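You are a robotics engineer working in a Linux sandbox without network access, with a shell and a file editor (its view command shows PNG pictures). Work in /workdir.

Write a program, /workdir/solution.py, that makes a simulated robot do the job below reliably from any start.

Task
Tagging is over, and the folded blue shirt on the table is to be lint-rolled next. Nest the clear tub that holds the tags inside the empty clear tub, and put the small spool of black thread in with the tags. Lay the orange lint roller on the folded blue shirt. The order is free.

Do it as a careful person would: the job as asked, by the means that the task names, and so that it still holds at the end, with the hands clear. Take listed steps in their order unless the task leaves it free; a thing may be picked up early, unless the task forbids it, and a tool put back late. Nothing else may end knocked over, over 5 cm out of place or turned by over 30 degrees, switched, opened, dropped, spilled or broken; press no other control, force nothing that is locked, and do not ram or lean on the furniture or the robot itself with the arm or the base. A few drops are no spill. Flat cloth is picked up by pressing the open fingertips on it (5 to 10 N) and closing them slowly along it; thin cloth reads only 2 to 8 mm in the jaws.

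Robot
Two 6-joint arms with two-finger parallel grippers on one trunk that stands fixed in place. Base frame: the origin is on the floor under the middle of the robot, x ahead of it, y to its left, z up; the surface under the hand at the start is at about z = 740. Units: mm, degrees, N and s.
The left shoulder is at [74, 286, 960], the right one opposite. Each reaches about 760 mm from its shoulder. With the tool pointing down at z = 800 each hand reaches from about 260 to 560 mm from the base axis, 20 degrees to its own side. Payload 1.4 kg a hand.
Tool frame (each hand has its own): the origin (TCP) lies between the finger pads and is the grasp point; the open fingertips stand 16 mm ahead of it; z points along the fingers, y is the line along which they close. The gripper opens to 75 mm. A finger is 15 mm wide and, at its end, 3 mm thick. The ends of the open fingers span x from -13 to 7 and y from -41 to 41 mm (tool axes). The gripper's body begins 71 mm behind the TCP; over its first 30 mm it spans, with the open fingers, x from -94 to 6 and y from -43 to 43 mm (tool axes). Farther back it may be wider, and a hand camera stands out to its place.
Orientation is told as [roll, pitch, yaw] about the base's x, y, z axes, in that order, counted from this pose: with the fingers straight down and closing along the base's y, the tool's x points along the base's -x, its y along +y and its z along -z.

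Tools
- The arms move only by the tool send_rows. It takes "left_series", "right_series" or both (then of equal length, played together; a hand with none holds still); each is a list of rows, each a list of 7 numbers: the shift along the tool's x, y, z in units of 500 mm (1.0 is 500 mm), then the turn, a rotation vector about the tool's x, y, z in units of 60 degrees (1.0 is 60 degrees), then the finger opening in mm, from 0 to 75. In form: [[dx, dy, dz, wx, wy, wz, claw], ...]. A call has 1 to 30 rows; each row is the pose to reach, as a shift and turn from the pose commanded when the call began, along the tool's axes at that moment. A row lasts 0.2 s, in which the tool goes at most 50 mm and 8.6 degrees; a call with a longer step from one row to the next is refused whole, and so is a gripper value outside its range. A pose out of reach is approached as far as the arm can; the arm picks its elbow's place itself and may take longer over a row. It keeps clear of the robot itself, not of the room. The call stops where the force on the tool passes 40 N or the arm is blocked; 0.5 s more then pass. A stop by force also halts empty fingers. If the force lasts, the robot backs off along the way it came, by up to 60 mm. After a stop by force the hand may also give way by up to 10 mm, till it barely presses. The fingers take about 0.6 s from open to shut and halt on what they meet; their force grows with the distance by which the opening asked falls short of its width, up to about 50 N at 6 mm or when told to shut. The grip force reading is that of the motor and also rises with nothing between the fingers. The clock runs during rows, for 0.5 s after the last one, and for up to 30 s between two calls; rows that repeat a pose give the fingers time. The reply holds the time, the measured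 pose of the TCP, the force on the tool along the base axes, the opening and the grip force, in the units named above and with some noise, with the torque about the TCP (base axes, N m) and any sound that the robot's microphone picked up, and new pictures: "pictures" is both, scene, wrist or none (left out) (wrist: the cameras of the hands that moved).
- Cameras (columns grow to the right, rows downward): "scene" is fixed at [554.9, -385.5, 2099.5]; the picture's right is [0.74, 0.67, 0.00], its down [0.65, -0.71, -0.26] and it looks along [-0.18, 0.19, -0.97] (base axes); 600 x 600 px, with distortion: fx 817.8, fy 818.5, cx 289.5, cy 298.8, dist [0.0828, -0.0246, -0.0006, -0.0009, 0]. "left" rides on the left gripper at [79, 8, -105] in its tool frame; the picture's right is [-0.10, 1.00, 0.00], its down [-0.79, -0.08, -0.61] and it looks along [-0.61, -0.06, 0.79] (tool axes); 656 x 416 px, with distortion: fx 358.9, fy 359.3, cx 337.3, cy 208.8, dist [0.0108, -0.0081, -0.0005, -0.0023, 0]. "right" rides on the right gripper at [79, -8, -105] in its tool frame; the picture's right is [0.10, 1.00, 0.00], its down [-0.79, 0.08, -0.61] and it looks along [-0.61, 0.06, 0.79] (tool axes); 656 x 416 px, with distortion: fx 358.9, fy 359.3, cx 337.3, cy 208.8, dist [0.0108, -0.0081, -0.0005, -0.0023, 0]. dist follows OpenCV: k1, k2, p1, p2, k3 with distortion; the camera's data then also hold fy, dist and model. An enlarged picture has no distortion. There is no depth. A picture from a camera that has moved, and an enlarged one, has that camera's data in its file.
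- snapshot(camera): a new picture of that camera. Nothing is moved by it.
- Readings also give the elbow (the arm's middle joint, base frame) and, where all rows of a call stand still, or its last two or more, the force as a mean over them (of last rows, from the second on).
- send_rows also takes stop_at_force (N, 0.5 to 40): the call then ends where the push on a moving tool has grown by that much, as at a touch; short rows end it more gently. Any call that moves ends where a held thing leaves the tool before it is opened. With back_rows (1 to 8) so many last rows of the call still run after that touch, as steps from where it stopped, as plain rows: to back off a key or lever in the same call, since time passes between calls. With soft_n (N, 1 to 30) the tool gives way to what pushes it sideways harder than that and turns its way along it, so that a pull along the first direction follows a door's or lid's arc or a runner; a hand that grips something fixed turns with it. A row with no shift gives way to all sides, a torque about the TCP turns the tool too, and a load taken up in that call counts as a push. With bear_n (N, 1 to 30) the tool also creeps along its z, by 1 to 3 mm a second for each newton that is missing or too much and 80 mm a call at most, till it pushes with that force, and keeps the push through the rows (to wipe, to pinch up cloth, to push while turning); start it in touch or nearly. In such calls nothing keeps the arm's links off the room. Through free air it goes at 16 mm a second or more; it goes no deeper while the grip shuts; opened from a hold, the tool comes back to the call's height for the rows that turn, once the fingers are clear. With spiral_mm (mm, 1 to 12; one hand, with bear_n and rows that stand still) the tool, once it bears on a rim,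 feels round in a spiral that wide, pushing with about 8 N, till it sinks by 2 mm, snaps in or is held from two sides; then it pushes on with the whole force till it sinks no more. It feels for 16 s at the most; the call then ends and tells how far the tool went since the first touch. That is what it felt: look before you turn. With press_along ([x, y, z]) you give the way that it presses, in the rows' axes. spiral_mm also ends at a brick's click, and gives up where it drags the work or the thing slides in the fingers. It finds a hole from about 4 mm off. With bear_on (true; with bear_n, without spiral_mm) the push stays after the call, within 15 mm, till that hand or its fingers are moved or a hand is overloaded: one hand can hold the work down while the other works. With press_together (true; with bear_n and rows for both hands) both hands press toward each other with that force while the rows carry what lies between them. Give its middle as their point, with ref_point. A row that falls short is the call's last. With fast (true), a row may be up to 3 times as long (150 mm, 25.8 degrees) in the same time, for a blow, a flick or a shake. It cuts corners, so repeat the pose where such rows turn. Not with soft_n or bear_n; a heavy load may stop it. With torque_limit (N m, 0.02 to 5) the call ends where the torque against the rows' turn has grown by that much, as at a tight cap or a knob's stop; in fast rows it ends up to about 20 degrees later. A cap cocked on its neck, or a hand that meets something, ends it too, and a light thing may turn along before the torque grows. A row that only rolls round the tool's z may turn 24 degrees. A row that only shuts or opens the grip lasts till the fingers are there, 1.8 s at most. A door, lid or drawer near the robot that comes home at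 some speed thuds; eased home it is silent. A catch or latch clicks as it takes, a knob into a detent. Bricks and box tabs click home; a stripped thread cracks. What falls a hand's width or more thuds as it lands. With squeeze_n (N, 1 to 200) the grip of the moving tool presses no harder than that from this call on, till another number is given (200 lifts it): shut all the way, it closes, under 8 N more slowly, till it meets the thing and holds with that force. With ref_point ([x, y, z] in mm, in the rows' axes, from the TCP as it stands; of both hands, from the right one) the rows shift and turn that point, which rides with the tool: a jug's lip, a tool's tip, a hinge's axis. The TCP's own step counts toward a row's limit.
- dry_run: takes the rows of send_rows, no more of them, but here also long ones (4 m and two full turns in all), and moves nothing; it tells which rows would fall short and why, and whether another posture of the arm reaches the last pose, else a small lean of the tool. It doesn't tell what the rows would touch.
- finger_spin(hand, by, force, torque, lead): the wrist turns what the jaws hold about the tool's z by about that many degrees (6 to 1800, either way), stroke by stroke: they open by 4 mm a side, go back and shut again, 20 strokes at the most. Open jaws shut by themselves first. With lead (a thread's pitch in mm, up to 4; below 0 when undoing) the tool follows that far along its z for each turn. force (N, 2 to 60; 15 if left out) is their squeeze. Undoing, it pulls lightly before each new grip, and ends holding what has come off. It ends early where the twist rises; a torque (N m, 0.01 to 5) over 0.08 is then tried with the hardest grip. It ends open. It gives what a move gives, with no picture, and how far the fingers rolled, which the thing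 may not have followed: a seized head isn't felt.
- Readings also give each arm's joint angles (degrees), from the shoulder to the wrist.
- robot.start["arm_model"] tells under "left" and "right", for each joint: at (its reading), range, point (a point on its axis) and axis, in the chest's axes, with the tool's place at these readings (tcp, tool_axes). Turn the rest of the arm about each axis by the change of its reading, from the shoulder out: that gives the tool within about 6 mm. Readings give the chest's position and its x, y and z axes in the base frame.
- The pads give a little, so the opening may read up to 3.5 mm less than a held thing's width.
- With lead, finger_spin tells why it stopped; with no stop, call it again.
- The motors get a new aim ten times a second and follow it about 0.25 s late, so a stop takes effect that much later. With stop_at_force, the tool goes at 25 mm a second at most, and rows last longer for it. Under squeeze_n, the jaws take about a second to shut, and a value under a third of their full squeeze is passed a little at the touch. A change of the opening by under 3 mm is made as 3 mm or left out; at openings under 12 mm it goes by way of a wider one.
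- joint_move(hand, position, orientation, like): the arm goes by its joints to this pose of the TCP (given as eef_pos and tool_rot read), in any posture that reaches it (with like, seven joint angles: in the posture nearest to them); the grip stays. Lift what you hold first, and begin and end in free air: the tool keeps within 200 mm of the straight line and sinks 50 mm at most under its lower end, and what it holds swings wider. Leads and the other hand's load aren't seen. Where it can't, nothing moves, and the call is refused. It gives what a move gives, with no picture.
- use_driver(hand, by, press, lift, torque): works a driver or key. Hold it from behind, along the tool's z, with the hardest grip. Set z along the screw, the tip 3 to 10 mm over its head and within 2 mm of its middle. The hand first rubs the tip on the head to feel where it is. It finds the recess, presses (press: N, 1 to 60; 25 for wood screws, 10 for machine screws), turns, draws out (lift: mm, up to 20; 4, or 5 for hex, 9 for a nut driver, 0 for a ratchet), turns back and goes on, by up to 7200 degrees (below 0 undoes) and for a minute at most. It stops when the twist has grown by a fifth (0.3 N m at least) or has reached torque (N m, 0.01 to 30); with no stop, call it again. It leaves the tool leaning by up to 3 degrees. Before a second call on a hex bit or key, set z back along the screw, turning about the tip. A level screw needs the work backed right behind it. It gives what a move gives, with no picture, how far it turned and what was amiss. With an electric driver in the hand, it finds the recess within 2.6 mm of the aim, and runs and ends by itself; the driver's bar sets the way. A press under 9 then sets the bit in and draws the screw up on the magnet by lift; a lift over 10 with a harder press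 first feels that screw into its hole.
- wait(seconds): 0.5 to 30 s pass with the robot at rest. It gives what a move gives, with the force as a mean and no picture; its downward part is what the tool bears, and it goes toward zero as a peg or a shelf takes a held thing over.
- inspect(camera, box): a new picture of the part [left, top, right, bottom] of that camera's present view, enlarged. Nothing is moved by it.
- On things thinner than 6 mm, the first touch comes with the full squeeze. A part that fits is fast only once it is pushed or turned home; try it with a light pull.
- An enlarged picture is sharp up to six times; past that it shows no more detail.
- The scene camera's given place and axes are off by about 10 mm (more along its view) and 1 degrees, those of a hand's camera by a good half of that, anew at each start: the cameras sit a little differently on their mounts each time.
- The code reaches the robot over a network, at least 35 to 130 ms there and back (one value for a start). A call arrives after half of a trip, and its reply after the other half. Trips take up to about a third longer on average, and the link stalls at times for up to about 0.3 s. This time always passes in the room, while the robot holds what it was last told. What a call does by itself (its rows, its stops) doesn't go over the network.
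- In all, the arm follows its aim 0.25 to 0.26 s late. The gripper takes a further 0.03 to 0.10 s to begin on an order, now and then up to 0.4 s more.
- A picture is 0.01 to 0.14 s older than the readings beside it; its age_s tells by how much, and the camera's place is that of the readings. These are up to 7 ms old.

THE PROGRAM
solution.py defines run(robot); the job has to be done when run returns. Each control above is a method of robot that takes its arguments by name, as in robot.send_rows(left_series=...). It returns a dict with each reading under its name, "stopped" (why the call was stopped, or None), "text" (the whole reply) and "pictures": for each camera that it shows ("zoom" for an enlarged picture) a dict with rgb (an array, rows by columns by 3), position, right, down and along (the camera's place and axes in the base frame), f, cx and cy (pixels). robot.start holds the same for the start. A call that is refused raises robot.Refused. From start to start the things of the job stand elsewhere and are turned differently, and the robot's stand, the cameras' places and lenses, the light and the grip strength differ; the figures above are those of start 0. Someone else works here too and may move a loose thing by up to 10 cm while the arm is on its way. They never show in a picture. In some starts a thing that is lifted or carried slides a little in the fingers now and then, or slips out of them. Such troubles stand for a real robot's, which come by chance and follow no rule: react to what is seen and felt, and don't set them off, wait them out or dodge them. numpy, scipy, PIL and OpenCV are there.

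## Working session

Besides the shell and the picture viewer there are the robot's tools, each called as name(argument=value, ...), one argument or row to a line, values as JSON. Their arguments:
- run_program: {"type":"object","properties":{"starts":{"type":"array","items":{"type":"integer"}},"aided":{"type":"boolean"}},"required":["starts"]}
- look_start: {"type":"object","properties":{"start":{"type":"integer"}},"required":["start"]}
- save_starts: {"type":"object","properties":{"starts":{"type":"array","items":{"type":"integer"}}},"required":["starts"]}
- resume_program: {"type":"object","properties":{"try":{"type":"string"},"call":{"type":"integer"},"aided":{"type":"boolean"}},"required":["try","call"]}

Start 0 reads:
time: 0.0
left_eef_pos: [271.0, 36.8, 983.4]
left_tool_rot: [-0.2, -0.4, -0.2]
left_ft_force: [0.2, -0.3, -0.6]
left_ft_torque: [-0.02, -0.02, 0.01]
left_finger_gap: 75.0
left_grip_force: 0.1
left_joint angles: [46.0, 20.6, 0.0, 79.3, 79.7, 90.2, 45.8]
left_elbow: [138.9, 219.0, 1207.0]
right_eef_pos: [320.4, -267.8, 982.5]
right_tool_rot: [0.4, -0.3, -0.1]
right_ft_force: [1.2, -0.4, 0.9]
right_ft_torque: [0.07, 0.0, -0.03]
right_finger_gap: 75.0
right_grip_force: 0.0
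right_joint angles: [5.8, 7.0, 0.0, 96.5, 76.1, 89.7, 5.9]
right_elbow: [112.0, -294.9, 1222.0]
chest position: [-0.1, 0.0, 960.0]
chest axes: [[1.0, -0.0002, 0.0], [0.0002, 1.0, 0.0], [0.0, 0.0, 1.0]]
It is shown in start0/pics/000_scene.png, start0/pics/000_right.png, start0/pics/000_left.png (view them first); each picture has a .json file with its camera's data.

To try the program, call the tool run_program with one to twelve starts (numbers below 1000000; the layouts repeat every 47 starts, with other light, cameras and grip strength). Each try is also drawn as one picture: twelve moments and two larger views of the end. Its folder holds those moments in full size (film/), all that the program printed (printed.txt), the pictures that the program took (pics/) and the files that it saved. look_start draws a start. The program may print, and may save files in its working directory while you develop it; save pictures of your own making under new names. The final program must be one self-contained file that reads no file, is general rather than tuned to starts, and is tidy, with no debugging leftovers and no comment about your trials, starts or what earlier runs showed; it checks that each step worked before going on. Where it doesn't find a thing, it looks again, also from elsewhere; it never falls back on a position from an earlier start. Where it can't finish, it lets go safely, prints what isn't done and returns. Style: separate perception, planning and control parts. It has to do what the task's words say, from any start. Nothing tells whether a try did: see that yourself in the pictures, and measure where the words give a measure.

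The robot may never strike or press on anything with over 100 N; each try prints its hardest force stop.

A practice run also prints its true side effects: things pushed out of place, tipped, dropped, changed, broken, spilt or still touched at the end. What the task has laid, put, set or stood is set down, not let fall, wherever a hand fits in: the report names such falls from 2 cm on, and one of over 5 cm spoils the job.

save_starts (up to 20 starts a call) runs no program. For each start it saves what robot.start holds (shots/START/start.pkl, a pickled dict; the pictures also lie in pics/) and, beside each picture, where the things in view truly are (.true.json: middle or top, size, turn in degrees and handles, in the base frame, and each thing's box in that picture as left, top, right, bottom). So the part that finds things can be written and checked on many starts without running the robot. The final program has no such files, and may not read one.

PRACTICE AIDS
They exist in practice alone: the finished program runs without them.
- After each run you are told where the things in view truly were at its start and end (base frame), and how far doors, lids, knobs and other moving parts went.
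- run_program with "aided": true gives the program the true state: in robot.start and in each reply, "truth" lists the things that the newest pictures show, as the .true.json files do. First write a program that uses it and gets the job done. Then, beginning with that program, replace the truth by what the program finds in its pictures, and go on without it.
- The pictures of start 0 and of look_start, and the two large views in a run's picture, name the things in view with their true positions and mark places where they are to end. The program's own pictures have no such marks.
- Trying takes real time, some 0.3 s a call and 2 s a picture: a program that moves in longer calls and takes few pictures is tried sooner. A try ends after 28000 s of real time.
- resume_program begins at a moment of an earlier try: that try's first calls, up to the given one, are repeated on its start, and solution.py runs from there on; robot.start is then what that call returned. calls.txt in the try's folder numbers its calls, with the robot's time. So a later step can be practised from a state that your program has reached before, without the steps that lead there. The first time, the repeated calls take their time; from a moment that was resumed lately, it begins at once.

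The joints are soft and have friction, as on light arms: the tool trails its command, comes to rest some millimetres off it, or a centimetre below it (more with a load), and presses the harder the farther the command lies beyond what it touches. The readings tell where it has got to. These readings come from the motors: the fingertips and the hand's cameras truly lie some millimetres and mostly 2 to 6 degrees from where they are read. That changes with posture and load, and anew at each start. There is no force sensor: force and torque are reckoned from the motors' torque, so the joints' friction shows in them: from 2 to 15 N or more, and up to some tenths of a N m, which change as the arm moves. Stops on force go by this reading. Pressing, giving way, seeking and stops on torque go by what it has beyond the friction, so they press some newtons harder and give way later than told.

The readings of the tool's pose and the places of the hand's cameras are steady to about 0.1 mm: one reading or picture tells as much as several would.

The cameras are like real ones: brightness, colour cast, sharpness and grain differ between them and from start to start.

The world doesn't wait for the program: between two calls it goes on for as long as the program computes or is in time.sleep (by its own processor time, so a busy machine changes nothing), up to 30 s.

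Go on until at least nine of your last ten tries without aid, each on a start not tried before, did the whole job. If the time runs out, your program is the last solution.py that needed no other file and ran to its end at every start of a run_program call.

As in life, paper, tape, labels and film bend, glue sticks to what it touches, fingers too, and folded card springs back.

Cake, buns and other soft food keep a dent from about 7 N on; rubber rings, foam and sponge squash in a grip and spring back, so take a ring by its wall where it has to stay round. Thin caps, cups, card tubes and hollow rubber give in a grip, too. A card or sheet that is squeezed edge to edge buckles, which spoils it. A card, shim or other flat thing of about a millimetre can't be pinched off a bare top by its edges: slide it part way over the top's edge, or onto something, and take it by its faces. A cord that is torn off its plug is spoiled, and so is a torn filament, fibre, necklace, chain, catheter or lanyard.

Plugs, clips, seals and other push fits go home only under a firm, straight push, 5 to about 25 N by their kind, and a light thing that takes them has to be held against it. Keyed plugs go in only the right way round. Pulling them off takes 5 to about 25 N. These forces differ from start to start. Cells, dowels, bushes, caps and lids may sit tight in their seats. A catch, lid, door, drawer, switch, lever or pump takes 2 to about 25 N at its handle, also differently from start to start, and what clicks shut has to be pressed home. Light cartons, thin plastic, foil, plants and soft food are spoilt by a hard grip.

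```bash
cd /workdir; ls -laR . | head -50; for f in start0/pics/*.json; do echo $f; cat $f; echo; done; nproc; free -g; python3 -c "import numpy, scipy, cv2, PIL; print(numpy.__version__, scipy.__version__, cv2.__version__, PIL.__version__)"; pip list 2>/dev/null
```

```text
.:
total 16
drwxr-xr-x  4 agent agent 4096 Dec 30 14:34 .
drwxr-xr-x 22 root  root  4096 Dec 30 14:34 ..
drwxr-xr-x  2 agent agent 4096 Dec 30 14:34 pics
drwxr-xr-x  3 agent agent 4096 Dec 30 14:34 start0

./pics:
total 8
drwxr-xr-x 2 agent agent 4096 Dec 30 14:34 .
drwxr-xr-x 4 agent agent 4096 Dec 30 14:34 ..

./start0:
total 12
drwxr-xr-x 3 agent agent 4096 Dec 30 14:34 .
drwxr-xr-x 4 agent agent 4096 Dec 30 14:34 ..
drwxr-xr-x 2 agent agent 4096 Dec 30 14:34 pics

./start0/pics:
total 1272
drwxr-xr-x 2 agent agent   4096 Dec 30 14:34 .
drwxr-xr-x 3 agent agent   4096 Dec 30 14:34 ..
-rw-r--r-- 1 agent agent    276 Jan  1  1970 000_left.json
-rw-r--r-- 1 agent agent 312250 Jan  1  1970 000_left.png
-rw-r--r-- 1 agent agent    276 Jan  1  1970 000_right.json
-rw-r--r-- 1 agent agent 413828 Jan  1  1970 000_right.png
-rw-r--r-- 1 agent agent    276 Jan  1  1970 000_scene.json
-rw-r--r-- 1 agent agent 545188 Jan  1  1970 000_scene.png
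start0/pics/000_left.json
{"position": [191.2, 45.0, 1087.3], "right": [0.1005, 0.9949, -0.0017], "down": [0.7825, -0.078, 0.6178], "along": [0.6145, -0.0634, -0.7864], "f": 358.9, "cx": 337.3, "cy": 208.8, "fy": 359.3, "dist": [0.0108, -0.0081, -0.0005, -0.0023, 0], "model": "radial", "age_s": 0.049}
start0/pics/000_right.json
{"position": [241.0, -275.9, 1086.6], "right": [-0.0958, 0.9954, 0.0066], "down": [0.7843, 0.0714, 0.6163], "along": [0.613, 0.0642, -0.7874], "f": 358.9, "cx": 337.3, "cy": 208.8, "fy": 359.3, "dist": [0.0108, -0.0081, -0.0005, -0.0023, 0], "model": "radial", "age_s": 0.043}
start0/pics/000_scene.json
{"position": [554.9, -385.5, 2099.5], "right": [0.7379, 0.6749, 0.0], "down": [0.6517, -0.7126, -0.2598], "along": [-0.1753, 0.1917, -0.9657], "f": 817.8, "cx": 289.5, "cy": 298.8, "fy": 818.5, "dist": [0.0828, -0.0246, -0.0006, -0.0009, 0], "model": "radial", "age_s": 0.079}
2
               total        used        free      shared  buff/cache   available
Mem:               3           0           3           0           0           3
Swap:              0           0           0
2.3.5 1.16.1 4.12.0 12.3.0
```

View /workdir/start0/pics/000_scene.png

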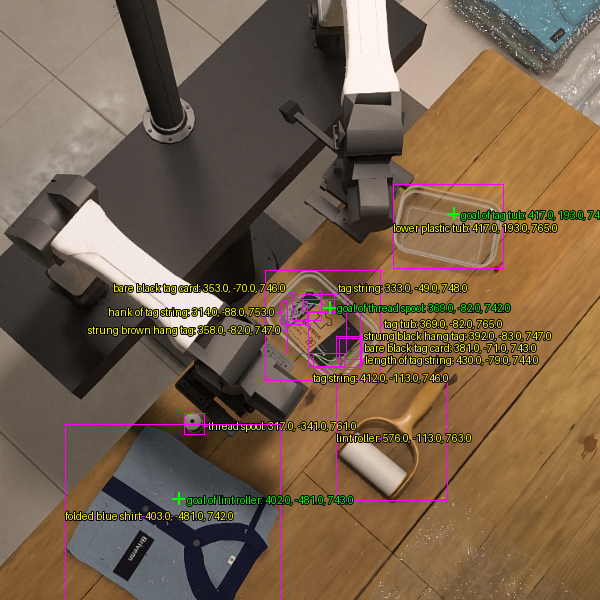

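View /workdir/start0/pics/000_right.png

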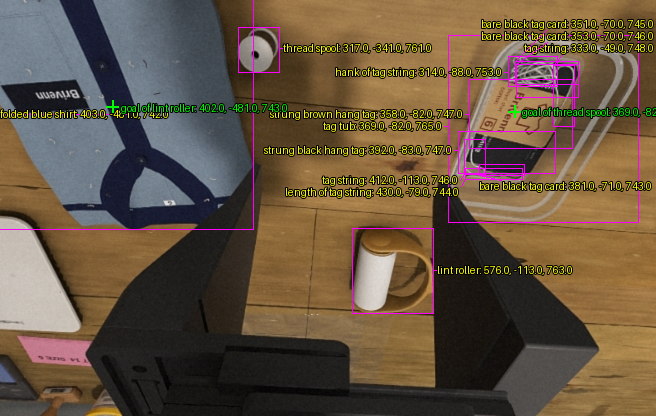

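View /workdir/start0/pics/000_left.png

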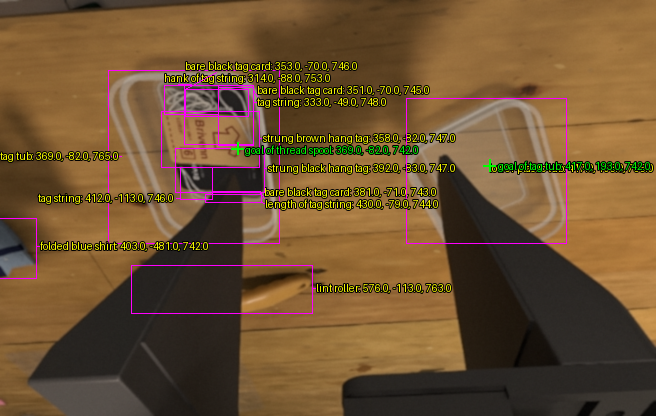

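save_starts(
  starts=[0,1,2,3,4,5,6,7,8,9,10,11,12,13,14,15,16,17,18,19],
)

```text
shots/0: start.pkl, pics/000_scene.true.json, pics/000_right.true.json, pics/000_left.true.json
shots/1: start.pkl, pics/000_scene.true.json, pics/000_right.true.json, pics/000_left.true.json
shots/2: start.pkl, pics/000_scene.true.json, pics/000_right.true.json, pics/000_left.true.json
shots/3: start.pkl, pics/000_scene.true.json, pics/000_right.true.json, pics/000_left.true.json
shots/4: start.pkl, pics/000_scene.true.json, pics/000_right.true.json, pics/000_left.true.json
shots/5: start.pkl, pics/000_scene.true.json, pics/000_right.true.json, pics/000_left.true.json
shots/6: start.pkl, pics/000_scene.true.json, pics/000_right.true.json, pics/000_left.true.json
shots/7: start.pkl, pics/000_scene.true.json, pics/000_right.true.json, pics/000_left.true.json
shots/8: start.pkl, pics/000_scene.true.json, pics/000_right.true.json, pics/000_left.true.json
shots/9: start.pkl, pics/000_scene.true.json, pics/000_right.true.json, pics/000_left.true.json
shots/10: start.pkl, pics/000_scene.true.json, pics/000_right.true.json, pics/000_left.true.json
shots/11: start.pkl, pics/000_scene.true.json, pics/000_right.true.json, pics/000_left.true.json
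shots/12: start.pkl, pics/000_scene.true.json, pics/000_right.true.json, pics/000_left.true.json
shots/13: start.pkl, pics/000_scene.true.json, pics/000_right.true.json, pics/000_left.true.json
shots/14: start.pkl, pics/000_scene.true.json, pics/000_right.true.json, pics/000_left.true.json
shots/15: start.pkl, pics/000_scene.true.json, pics/000_right.true.json, pics/000_left.true.json
shots/16: start.pkl, pics/000_scene.true.json, pics/000_right.true.json, pics/000_left.true.json
shots/17: start.pkl, pics/000_scene.true.json, pics/000_right.true.json, pics/000_left.true.json
shots/18: start.pkl, pics/000_scene.true.json, pics/000_right.true.json, pics/000_left.true.json
shots/19: start.pkl, pics/000_scene.true.json, pics/000_right.true.json, pics/000_left.true.json
```

```bash
cd /workdir; ls -R shots/0; cat shots/0/pics/000_scene.true.json; echo; python3 -c "
import pickle
d=pickle.load(open('shots/0/start.pkl','rb'))
for k,v in d.items():
    if k=='pictures':
        for c,p in v.items():
            print(c,{a:(b.shape if hasattr(b,'shape') and a=='rgb' else b) for a,b in p.items()})
    else: print(k,':',v)
"
```

```text
shots/0:
pics
start.pkl

shots/0/pics:
000_left.json
000_left.png
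000_left.true.json
000_right.json
000_right.png
000_right.true.json
000_scene.json
000_scene.png
000_scene.true.json
{"time_s": 0.0, "things": [{"name": "tag tub", "centre": [369.0, -82.0, 765.0], "size": [125.0, 179.0, 51.0], "yaw": 87.0, "tilt": 0, "foot_top_z": [740.0, 791.0], "box": [265, 270, 380, 380]}, {"name": "lower plastic tub", "top": [417.0, 193.0, 742.0], "size": [86.0, 140.0], "yaw": 118.0}, {"name": "thread spool", "centre": [317.0, -341.0, 761.0], "size": [28.0, 28.0, 43.0], "yaw": -66.0, "tilt": 0, "foot_top_z": [740.0, 783.0], "box": [184, 413, 204, 434]}, {"name": "tag tub", "top": [369.0, -82.0, 742.0], "size": [86.0, 140.0], "yaw": 87.0}, {"name": "lint roller", "centre": [576.0, -113.0, 763.0], "size": [118.0, 216.0, 47.0], "yaw": -179.0, "tilt": 0, "foot_top_z": [740.0, 787.0], "box": [336, 373, 447, 500]}, {"name": "folded blue shirt", "centre": [403.0, -481.0, 742.0], "corners": [[543.0, -566.0, 744.0], [509.0, -355.0, 745.0], [263.0, -394.0, 740.0], [301.0, -609.0, 740.0]], "top_z": 747.0, "own_corners": [[510.0, -437.0, 741.0], [518.0, -489.0, 741.0], [484.0, -393.0, 742.0], [508.0, -538.0, 743.0]], "lies_open": 0.3, "box": [65, 424, 280, 614]}, {"name": "tag string", "centre": [333.0, -49.0, 748.0], "corners": [[364.0, -43.0, 749.0], [364.0, -43.0, 749.0], [308.0, -51.0, 747.0], [308.0, -62.0, 747.0]], "top_z": 749.0, "box": [302, 294, 334, 311]}, {"name": "hank of tag string", "centre": [314.0, -88.0, 753.0], "corners": [[323.0, -109.0, 755.0], [322.0, -66.0, 750.0], [308.0, -66.0, 750.0], [302.0, -109.0, 750.0]], "top_z": 763.0, "box": [281, 301, 307, 324]}, {"name": "bare black tag card", "centre": [353.0, -70.0, 746.0], "size": [55.0, 90.0, 1.0], "yaw": 86.0, "tilt": 0, "foot_top_z": [746.0, 746.0], "box": [292, 291, 321, 320]}, {"name": "bare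 black tag card", "centre": [351.0, -70.0, 745.0], "size": [55.0, 90.0, 1.0], "yaw": 90.0, "tilt": 0, "foot_top_z": [744.0, 745.0]}, {"name": "strung brown hang tag", "centre": [358.0, -82.0, 747.0], "size": [55.0, 90.0, 1.0], "yaw": -8.0, "tilt": 1, "foot_top_z": [746.0, 748.0], "box": [287, 299, 346, 353]}, {"name": "bare black tag card", "centre": [381.0, -71.0, 743.0], "size": [55.0, 90.0, 1.0], "yaw": 88.0, "tilt": 0, "foot_top_z": [743.0, 744.0], "box": [336, 336, 360, 359]}, {"name": "strung black hang tag", "centre": [392.0, -83.0, 747.0], "size": [55.0, 90.0, 1.0], "yaw": 173.0, "tilt": 0, "foot_top_z": [746.0, 747.0], "box": [308, 312, 360, 367]}, {"name": "tag string", "centre": [412.0, -113.0, 746.0], "corners": [[433.0, -100.0, 743.0], [426.0, -93.0, 744.0], [385.0, -122.0, 748.0], [385.0, -122.0, 748.0]], "top_z": 748.0, "box": [313, 353, 344, 366]}, {"name": "lower plastic tub", "centre": [417.0, 193.0, 765.0], "size": [125.0, 179.0, 51.0], "yaw": 118.0, "tilt": 0, "foot_top_z": [740.0, 791.0], "box": [393, 184, 503, 268]}, {"name": "length of tag string", "centre": [430.0, -79.0, 744.0], "corners": [[435.0, -113.0, 743.0], [433.0, -50.0, 743.0], [429.0, -48.0, 743.0], [435.0, -113.0, 743.0]], "top_z": 745.0, "box": [339, 338, 361, 369]}]}
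stopped : None
text : time: 0.0
left_eef_pos: [271.0, 36.8, 983.4]
left_tool_rot: [-0.2, -0.4, -0.2]
left_ft_force: [0.2, -0.3, -0.6]
left_ft_torque: [-0.02, -0.02, 0.01]
left_finger_gap: 75.0
left_grip_force: 0.1
left_joint angles: [46.0, 20.6, 0.0, 79.3, 79.7, 90.2, 45.8]
left_elbow: [138.9, 219.0, 1207.0]
right_eef_pos: [320.4, -267.8, 982.5]
right_tool_rot: [0.4, -0.3, -0.1]
right_ft_force: [1.2, -0.4, 0.9]
right_ft_torque: [0.07, 0.0, -0.03]
right_finger_gap: 75.0
right_grip_force: 0.0
right_joint angles: [5.8, 7.0, 0.0, 96.5, 76.1, 89.7, 5.9]
right_elbow: [112.0, -294.9, 1222.0]
chest position: [-0.1, 0.0, 960.0]
chest axes: [[1.0, -0.0002, 0.0], [0.0002, 1.0, 0.0], [0.0, 0.0, 1.0]]
time : 0.0
left_eef_pos : [271.0, 36.8, 983.4]
left_tool_rot : [-0.2, -0.4, -0.2]
left_ft_force : [0.2, -0.3, -0.6]
left_ft_torque : [-0.02, -0.02, 0.01]
left_finger_gap : 75.0
left_grip_force : 0.1
left_joint angles : [46.0, 20.6, 0.0, 79.3, 79.7, 90.2, 45.8]
left_elbow : [138.9, 219.0, 1207.0]
right_eef_pos : [320.4, -267.8, 982.5]
right_tool_rot : [0.4, -0.3, -0.1]
right_ft_force : [1.2, -0.4, 0.9]
right_ft_torque : [0.07, 0.0, -0.03]
right_finger_gap : 75.0
right_grip_force : 0.0
right_joint angles : [5.8, 7.0, 0.0, 96.5, 76.1, 89.7, 5.9]
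right_elbow : [112.0, -294.9, 1222.0]
chest position : [-0.1, 0.0, 960.0]
chest axes : [[1.0, -0.0002, 0.0], [0.0002, 1.0, 0.0], [0.0, 0.0, 1.0]]
scene {'position': array([ 554.9, -385.5, 2099.5]), 'right': array([0.7379, 0.6749, 0.    ]), 'down': array([ 0.6517, -0.7126, -0.2598]), 'along': array([-0.1753,  0.1917, -0.9657]), 'f': 817.8, 'cx': 289.5, 'cy': 298.8, 'fy': 818.5, 'dist': array([ 0.0828, -0.0246, -0.0006, -0.0009,  0.    ]), 'model': 'radial', 'age_s': 0.079, 'rgb': (600, 600, 3)}
right {'position': array([ 241. , -275.9, 1086.6]), 'right': array([-0.0958,  0.9954,  0.0066]), 'down': array([0.7843, 0.0714, 0.6163]), 'along': array([ 0.613 ,  0.0642, -0.7874]), 'f': 358.9, 'cx': 337.3, 'cy': 208.8, 'fy': 359.3, 'dist': array([ 0.0108, -0.0081, -0.0005, -0.0023,  0.    ]), 'model': 'radial', 'age_s': 0.043, 'rgb': (416, 656, 3)}
left {'position': array([ 191.2,   45. , 1087.3]), 'right': array([ 0.1005,  0.9949, -0.0017]), 'down': array([ 0.7825, -0.078 ,  0.6178]), 'along': array([ 0.6145, -0.0634, -0.7864]), 'f': 358.9, 'cx': 337.3, 'cy': 208.8, 'fy': 359.3, 'dist': array([ 0.0108, -0.0081, -0.0005, -0.0023,  0.    ]), 'model': 'radial', 'age_s': 0.049, 'rgb': (416, 656, 3)}
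arm_model : {'left': {'at': [45.98, 20.65, 0.0, 79.26, 79.67, 90.21, 45.82], 'range': [[-148.0, 173.0], [-88.0, 118.0], [0.0, 0.0], [2.0, 175.0], [-88.0, 88.0], [2.0, 178.0], [-118.0, 118.0]], 'point': [[60.0, 300.0, -40.9], [73.9, 285.6, 0.0], [73.9, 285.6, 0.0], [138.6, 218.7, 247.0], [313.4, 37.7, 264.0], [341.3, 8.9, 190.3], [314.1, 37.2, 154.7]], 'axis': [[0.0, 0.0, -1.0], [0.7191, 0.6949, 0.0], [0.0, 0.0, 0.0], [0.7191, 0.6949, 0.0], [0.7191, 0.6949, 0.0], [0.6949, -0.7191, 0.0074], [-0.0077, 0.0028, 1.0]], 'slides': [False, False, False, False, False, False, False], 'tcp': [271.1, 37.0, 23.4], 'tool_axes': [[-1.0, 0.0027, -0.0078], [0.0028, 1.0, -0.0028], [0.0077, -0.0028, -1.0]]}, 'right': {'at': [5.81, 7.04, 0.0, 96.47, 76.12, 89.65, 5.89], 'range': [[-148.0, 173.0], [-88.0, 118.0], [0.0, 0.0], [2.0, 175.0], [-88.0, 88.0], [2.0, 178.0], [-118.0, 118.0]], 'point': [[60.0, -300.0, -40.9], [79.9, -297.9, 0.0], [79.9, -297.9, 0.0], [112.1, -294.7, 262.0], [363.0, -269.1, 263.1], [402.8, -265.1, 189.3], [363.7, -268.9, 153.8]], 'axis': [[0.0, 0.0, 1.0], [-0.1013, 0.9949, 0.0], [0.0, 0.0, 0.0], [-0.1013, 0.9949, 0.0], [-0.1013, 0.9949, 0.0], [-0.9948, -0.1013, -0.0064], [0.0058, 0.0067, -1.0]], 'slides': [False, False, False, False, False, False, False], 'tcp': [320.5, -267.9, 22.5], 'tool_axes': [[-1.0, 0.0013, -0.0057], [0.0013, 1.0, 0.0067], [0.0058, 0.0067, -1.0]]}}
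```

save_starts(
  starts=[20,21,22,23,24,25,26,27,28,29,30,31,32,33,34,35,36,37,38,39],
)

```text
shots/20: start.pkl, pics/000_scene.true.json, pics/000_right.true.json, pics/000_left.true.json
shots/21: start.pkl, pics/000_scene.true.json, pics/000_right.true.json, pics/000_left.true.json
shots/22: start.pkl, pics/000_scene.true.json, pics/000_right.true.json, pics/000_left.true.json
shots/23: start.pkl, pics/000_scene.true.json, pics/000_right.true.json, pics/000_left.true.json
shots/24: start.pkl, pics/000_scene.true.json, pics/000_right.true.json, pics/000_left.true.json
shots/25: start.pkl, pics/000_scene.true.json, pics/000_right.true.json, pics/000_left.true.json
shots/26: start.pkl, pics/000_scene.true.json, pics/000_right.true.json, pics/000_left.true.json
shots/27: start.pkl, pics/000_scene.true.json, pics/000_right.true.json, pics/000_left.true.json
shots/28: start.pkl, pics/000_scene.true.json, pics/000_right.true.json, pics/000_left.true.json
shots/29: start.pkl, pics/000_scene.true.json, pics/000_right.true.json, pics/000_left.true.json
shots/30: start.pkl, pics/000_scene.true.json, pics/000_right.true.json, pics/000_left.true.json
shots/31: start.pkl, pics/000_scene.true.json, pics/000_right.true.json, pics/000_left.true.json
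shots/32: start.pkl, pics/000_scene.true.json, pics/000_right.true.json, pics/000_left.true.json
shots/33: start.pkl, pics/000_scene.true.json, pics/000_right.true.json, pics/000_left.true.json
shots/34: start.pkl, pics/000_scene.true.json, pics/000_right.true.json, pics/000_left.true.json
shots/35: start.pkl, pics/000_scene.true.json, pics/000_right.true.json, pics/000_left.true.json
shots/36: start.pkl, pics/000_scene.true.json, pics/000_right.true.json, pics/000_left.true.json
shots/37: start.pkl, pics/000_scene.true.json, pics/000_right.true.json, pics/000_left.true.json
shots/38: start.pkl, pics/000_scene.true.json, pics/000_right.true.json, pics/000_left.true.json
shots/39: start.pkl, pics/000_scene.true.json, pics/000_right.true.json, pics/000_left.true.json
```

```bash
cd /workdir; mkdir -p dev view; cat > dev/common.py <<'E'
import pickle, json, numpy as np, cv2, glob, os
def load(s):
    d=pickle.load(open(f'/workdir/shots/{s}/start.pkl','rb'))
    return d
def truth(s):
    T={}
    for c in ('scene','left','right'):
        for t in json.load(open(f'/workdir/shots/{s}/pics/000_{c}.true.json'))['things']:
            if 'centre' in t: T.setdefault(t['name'],t)
    return T
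def save(name,rgb): cv2.imwrite(f'/workdir/view/{name}.png',np.ascontiguousarray(rgb[...,::-1]))
def grid(ims,n):
    ims=list(ims)
    while len(ims)%n: ims.append(np.zeros_like(ims[0]))
    return np.vstack([np.hstack(ims[i:i+n]) for i in range(0,len(ims),n)])
E
python3 -c "
import sys; sys.path.insert(0,'dev')
from common import *
for k in range(2):
    ims=[]
    for s in range(k*9,k*9+9):
        im=load(s)['pictures']['scene']['rgb'].copy(); cv2.putText(im,str(s),(5,25),0,1,(255,0,0),2); ims.append(im)
    save(f'sc{k}',grid(ims,3))
"
```

```text
(no output)
```

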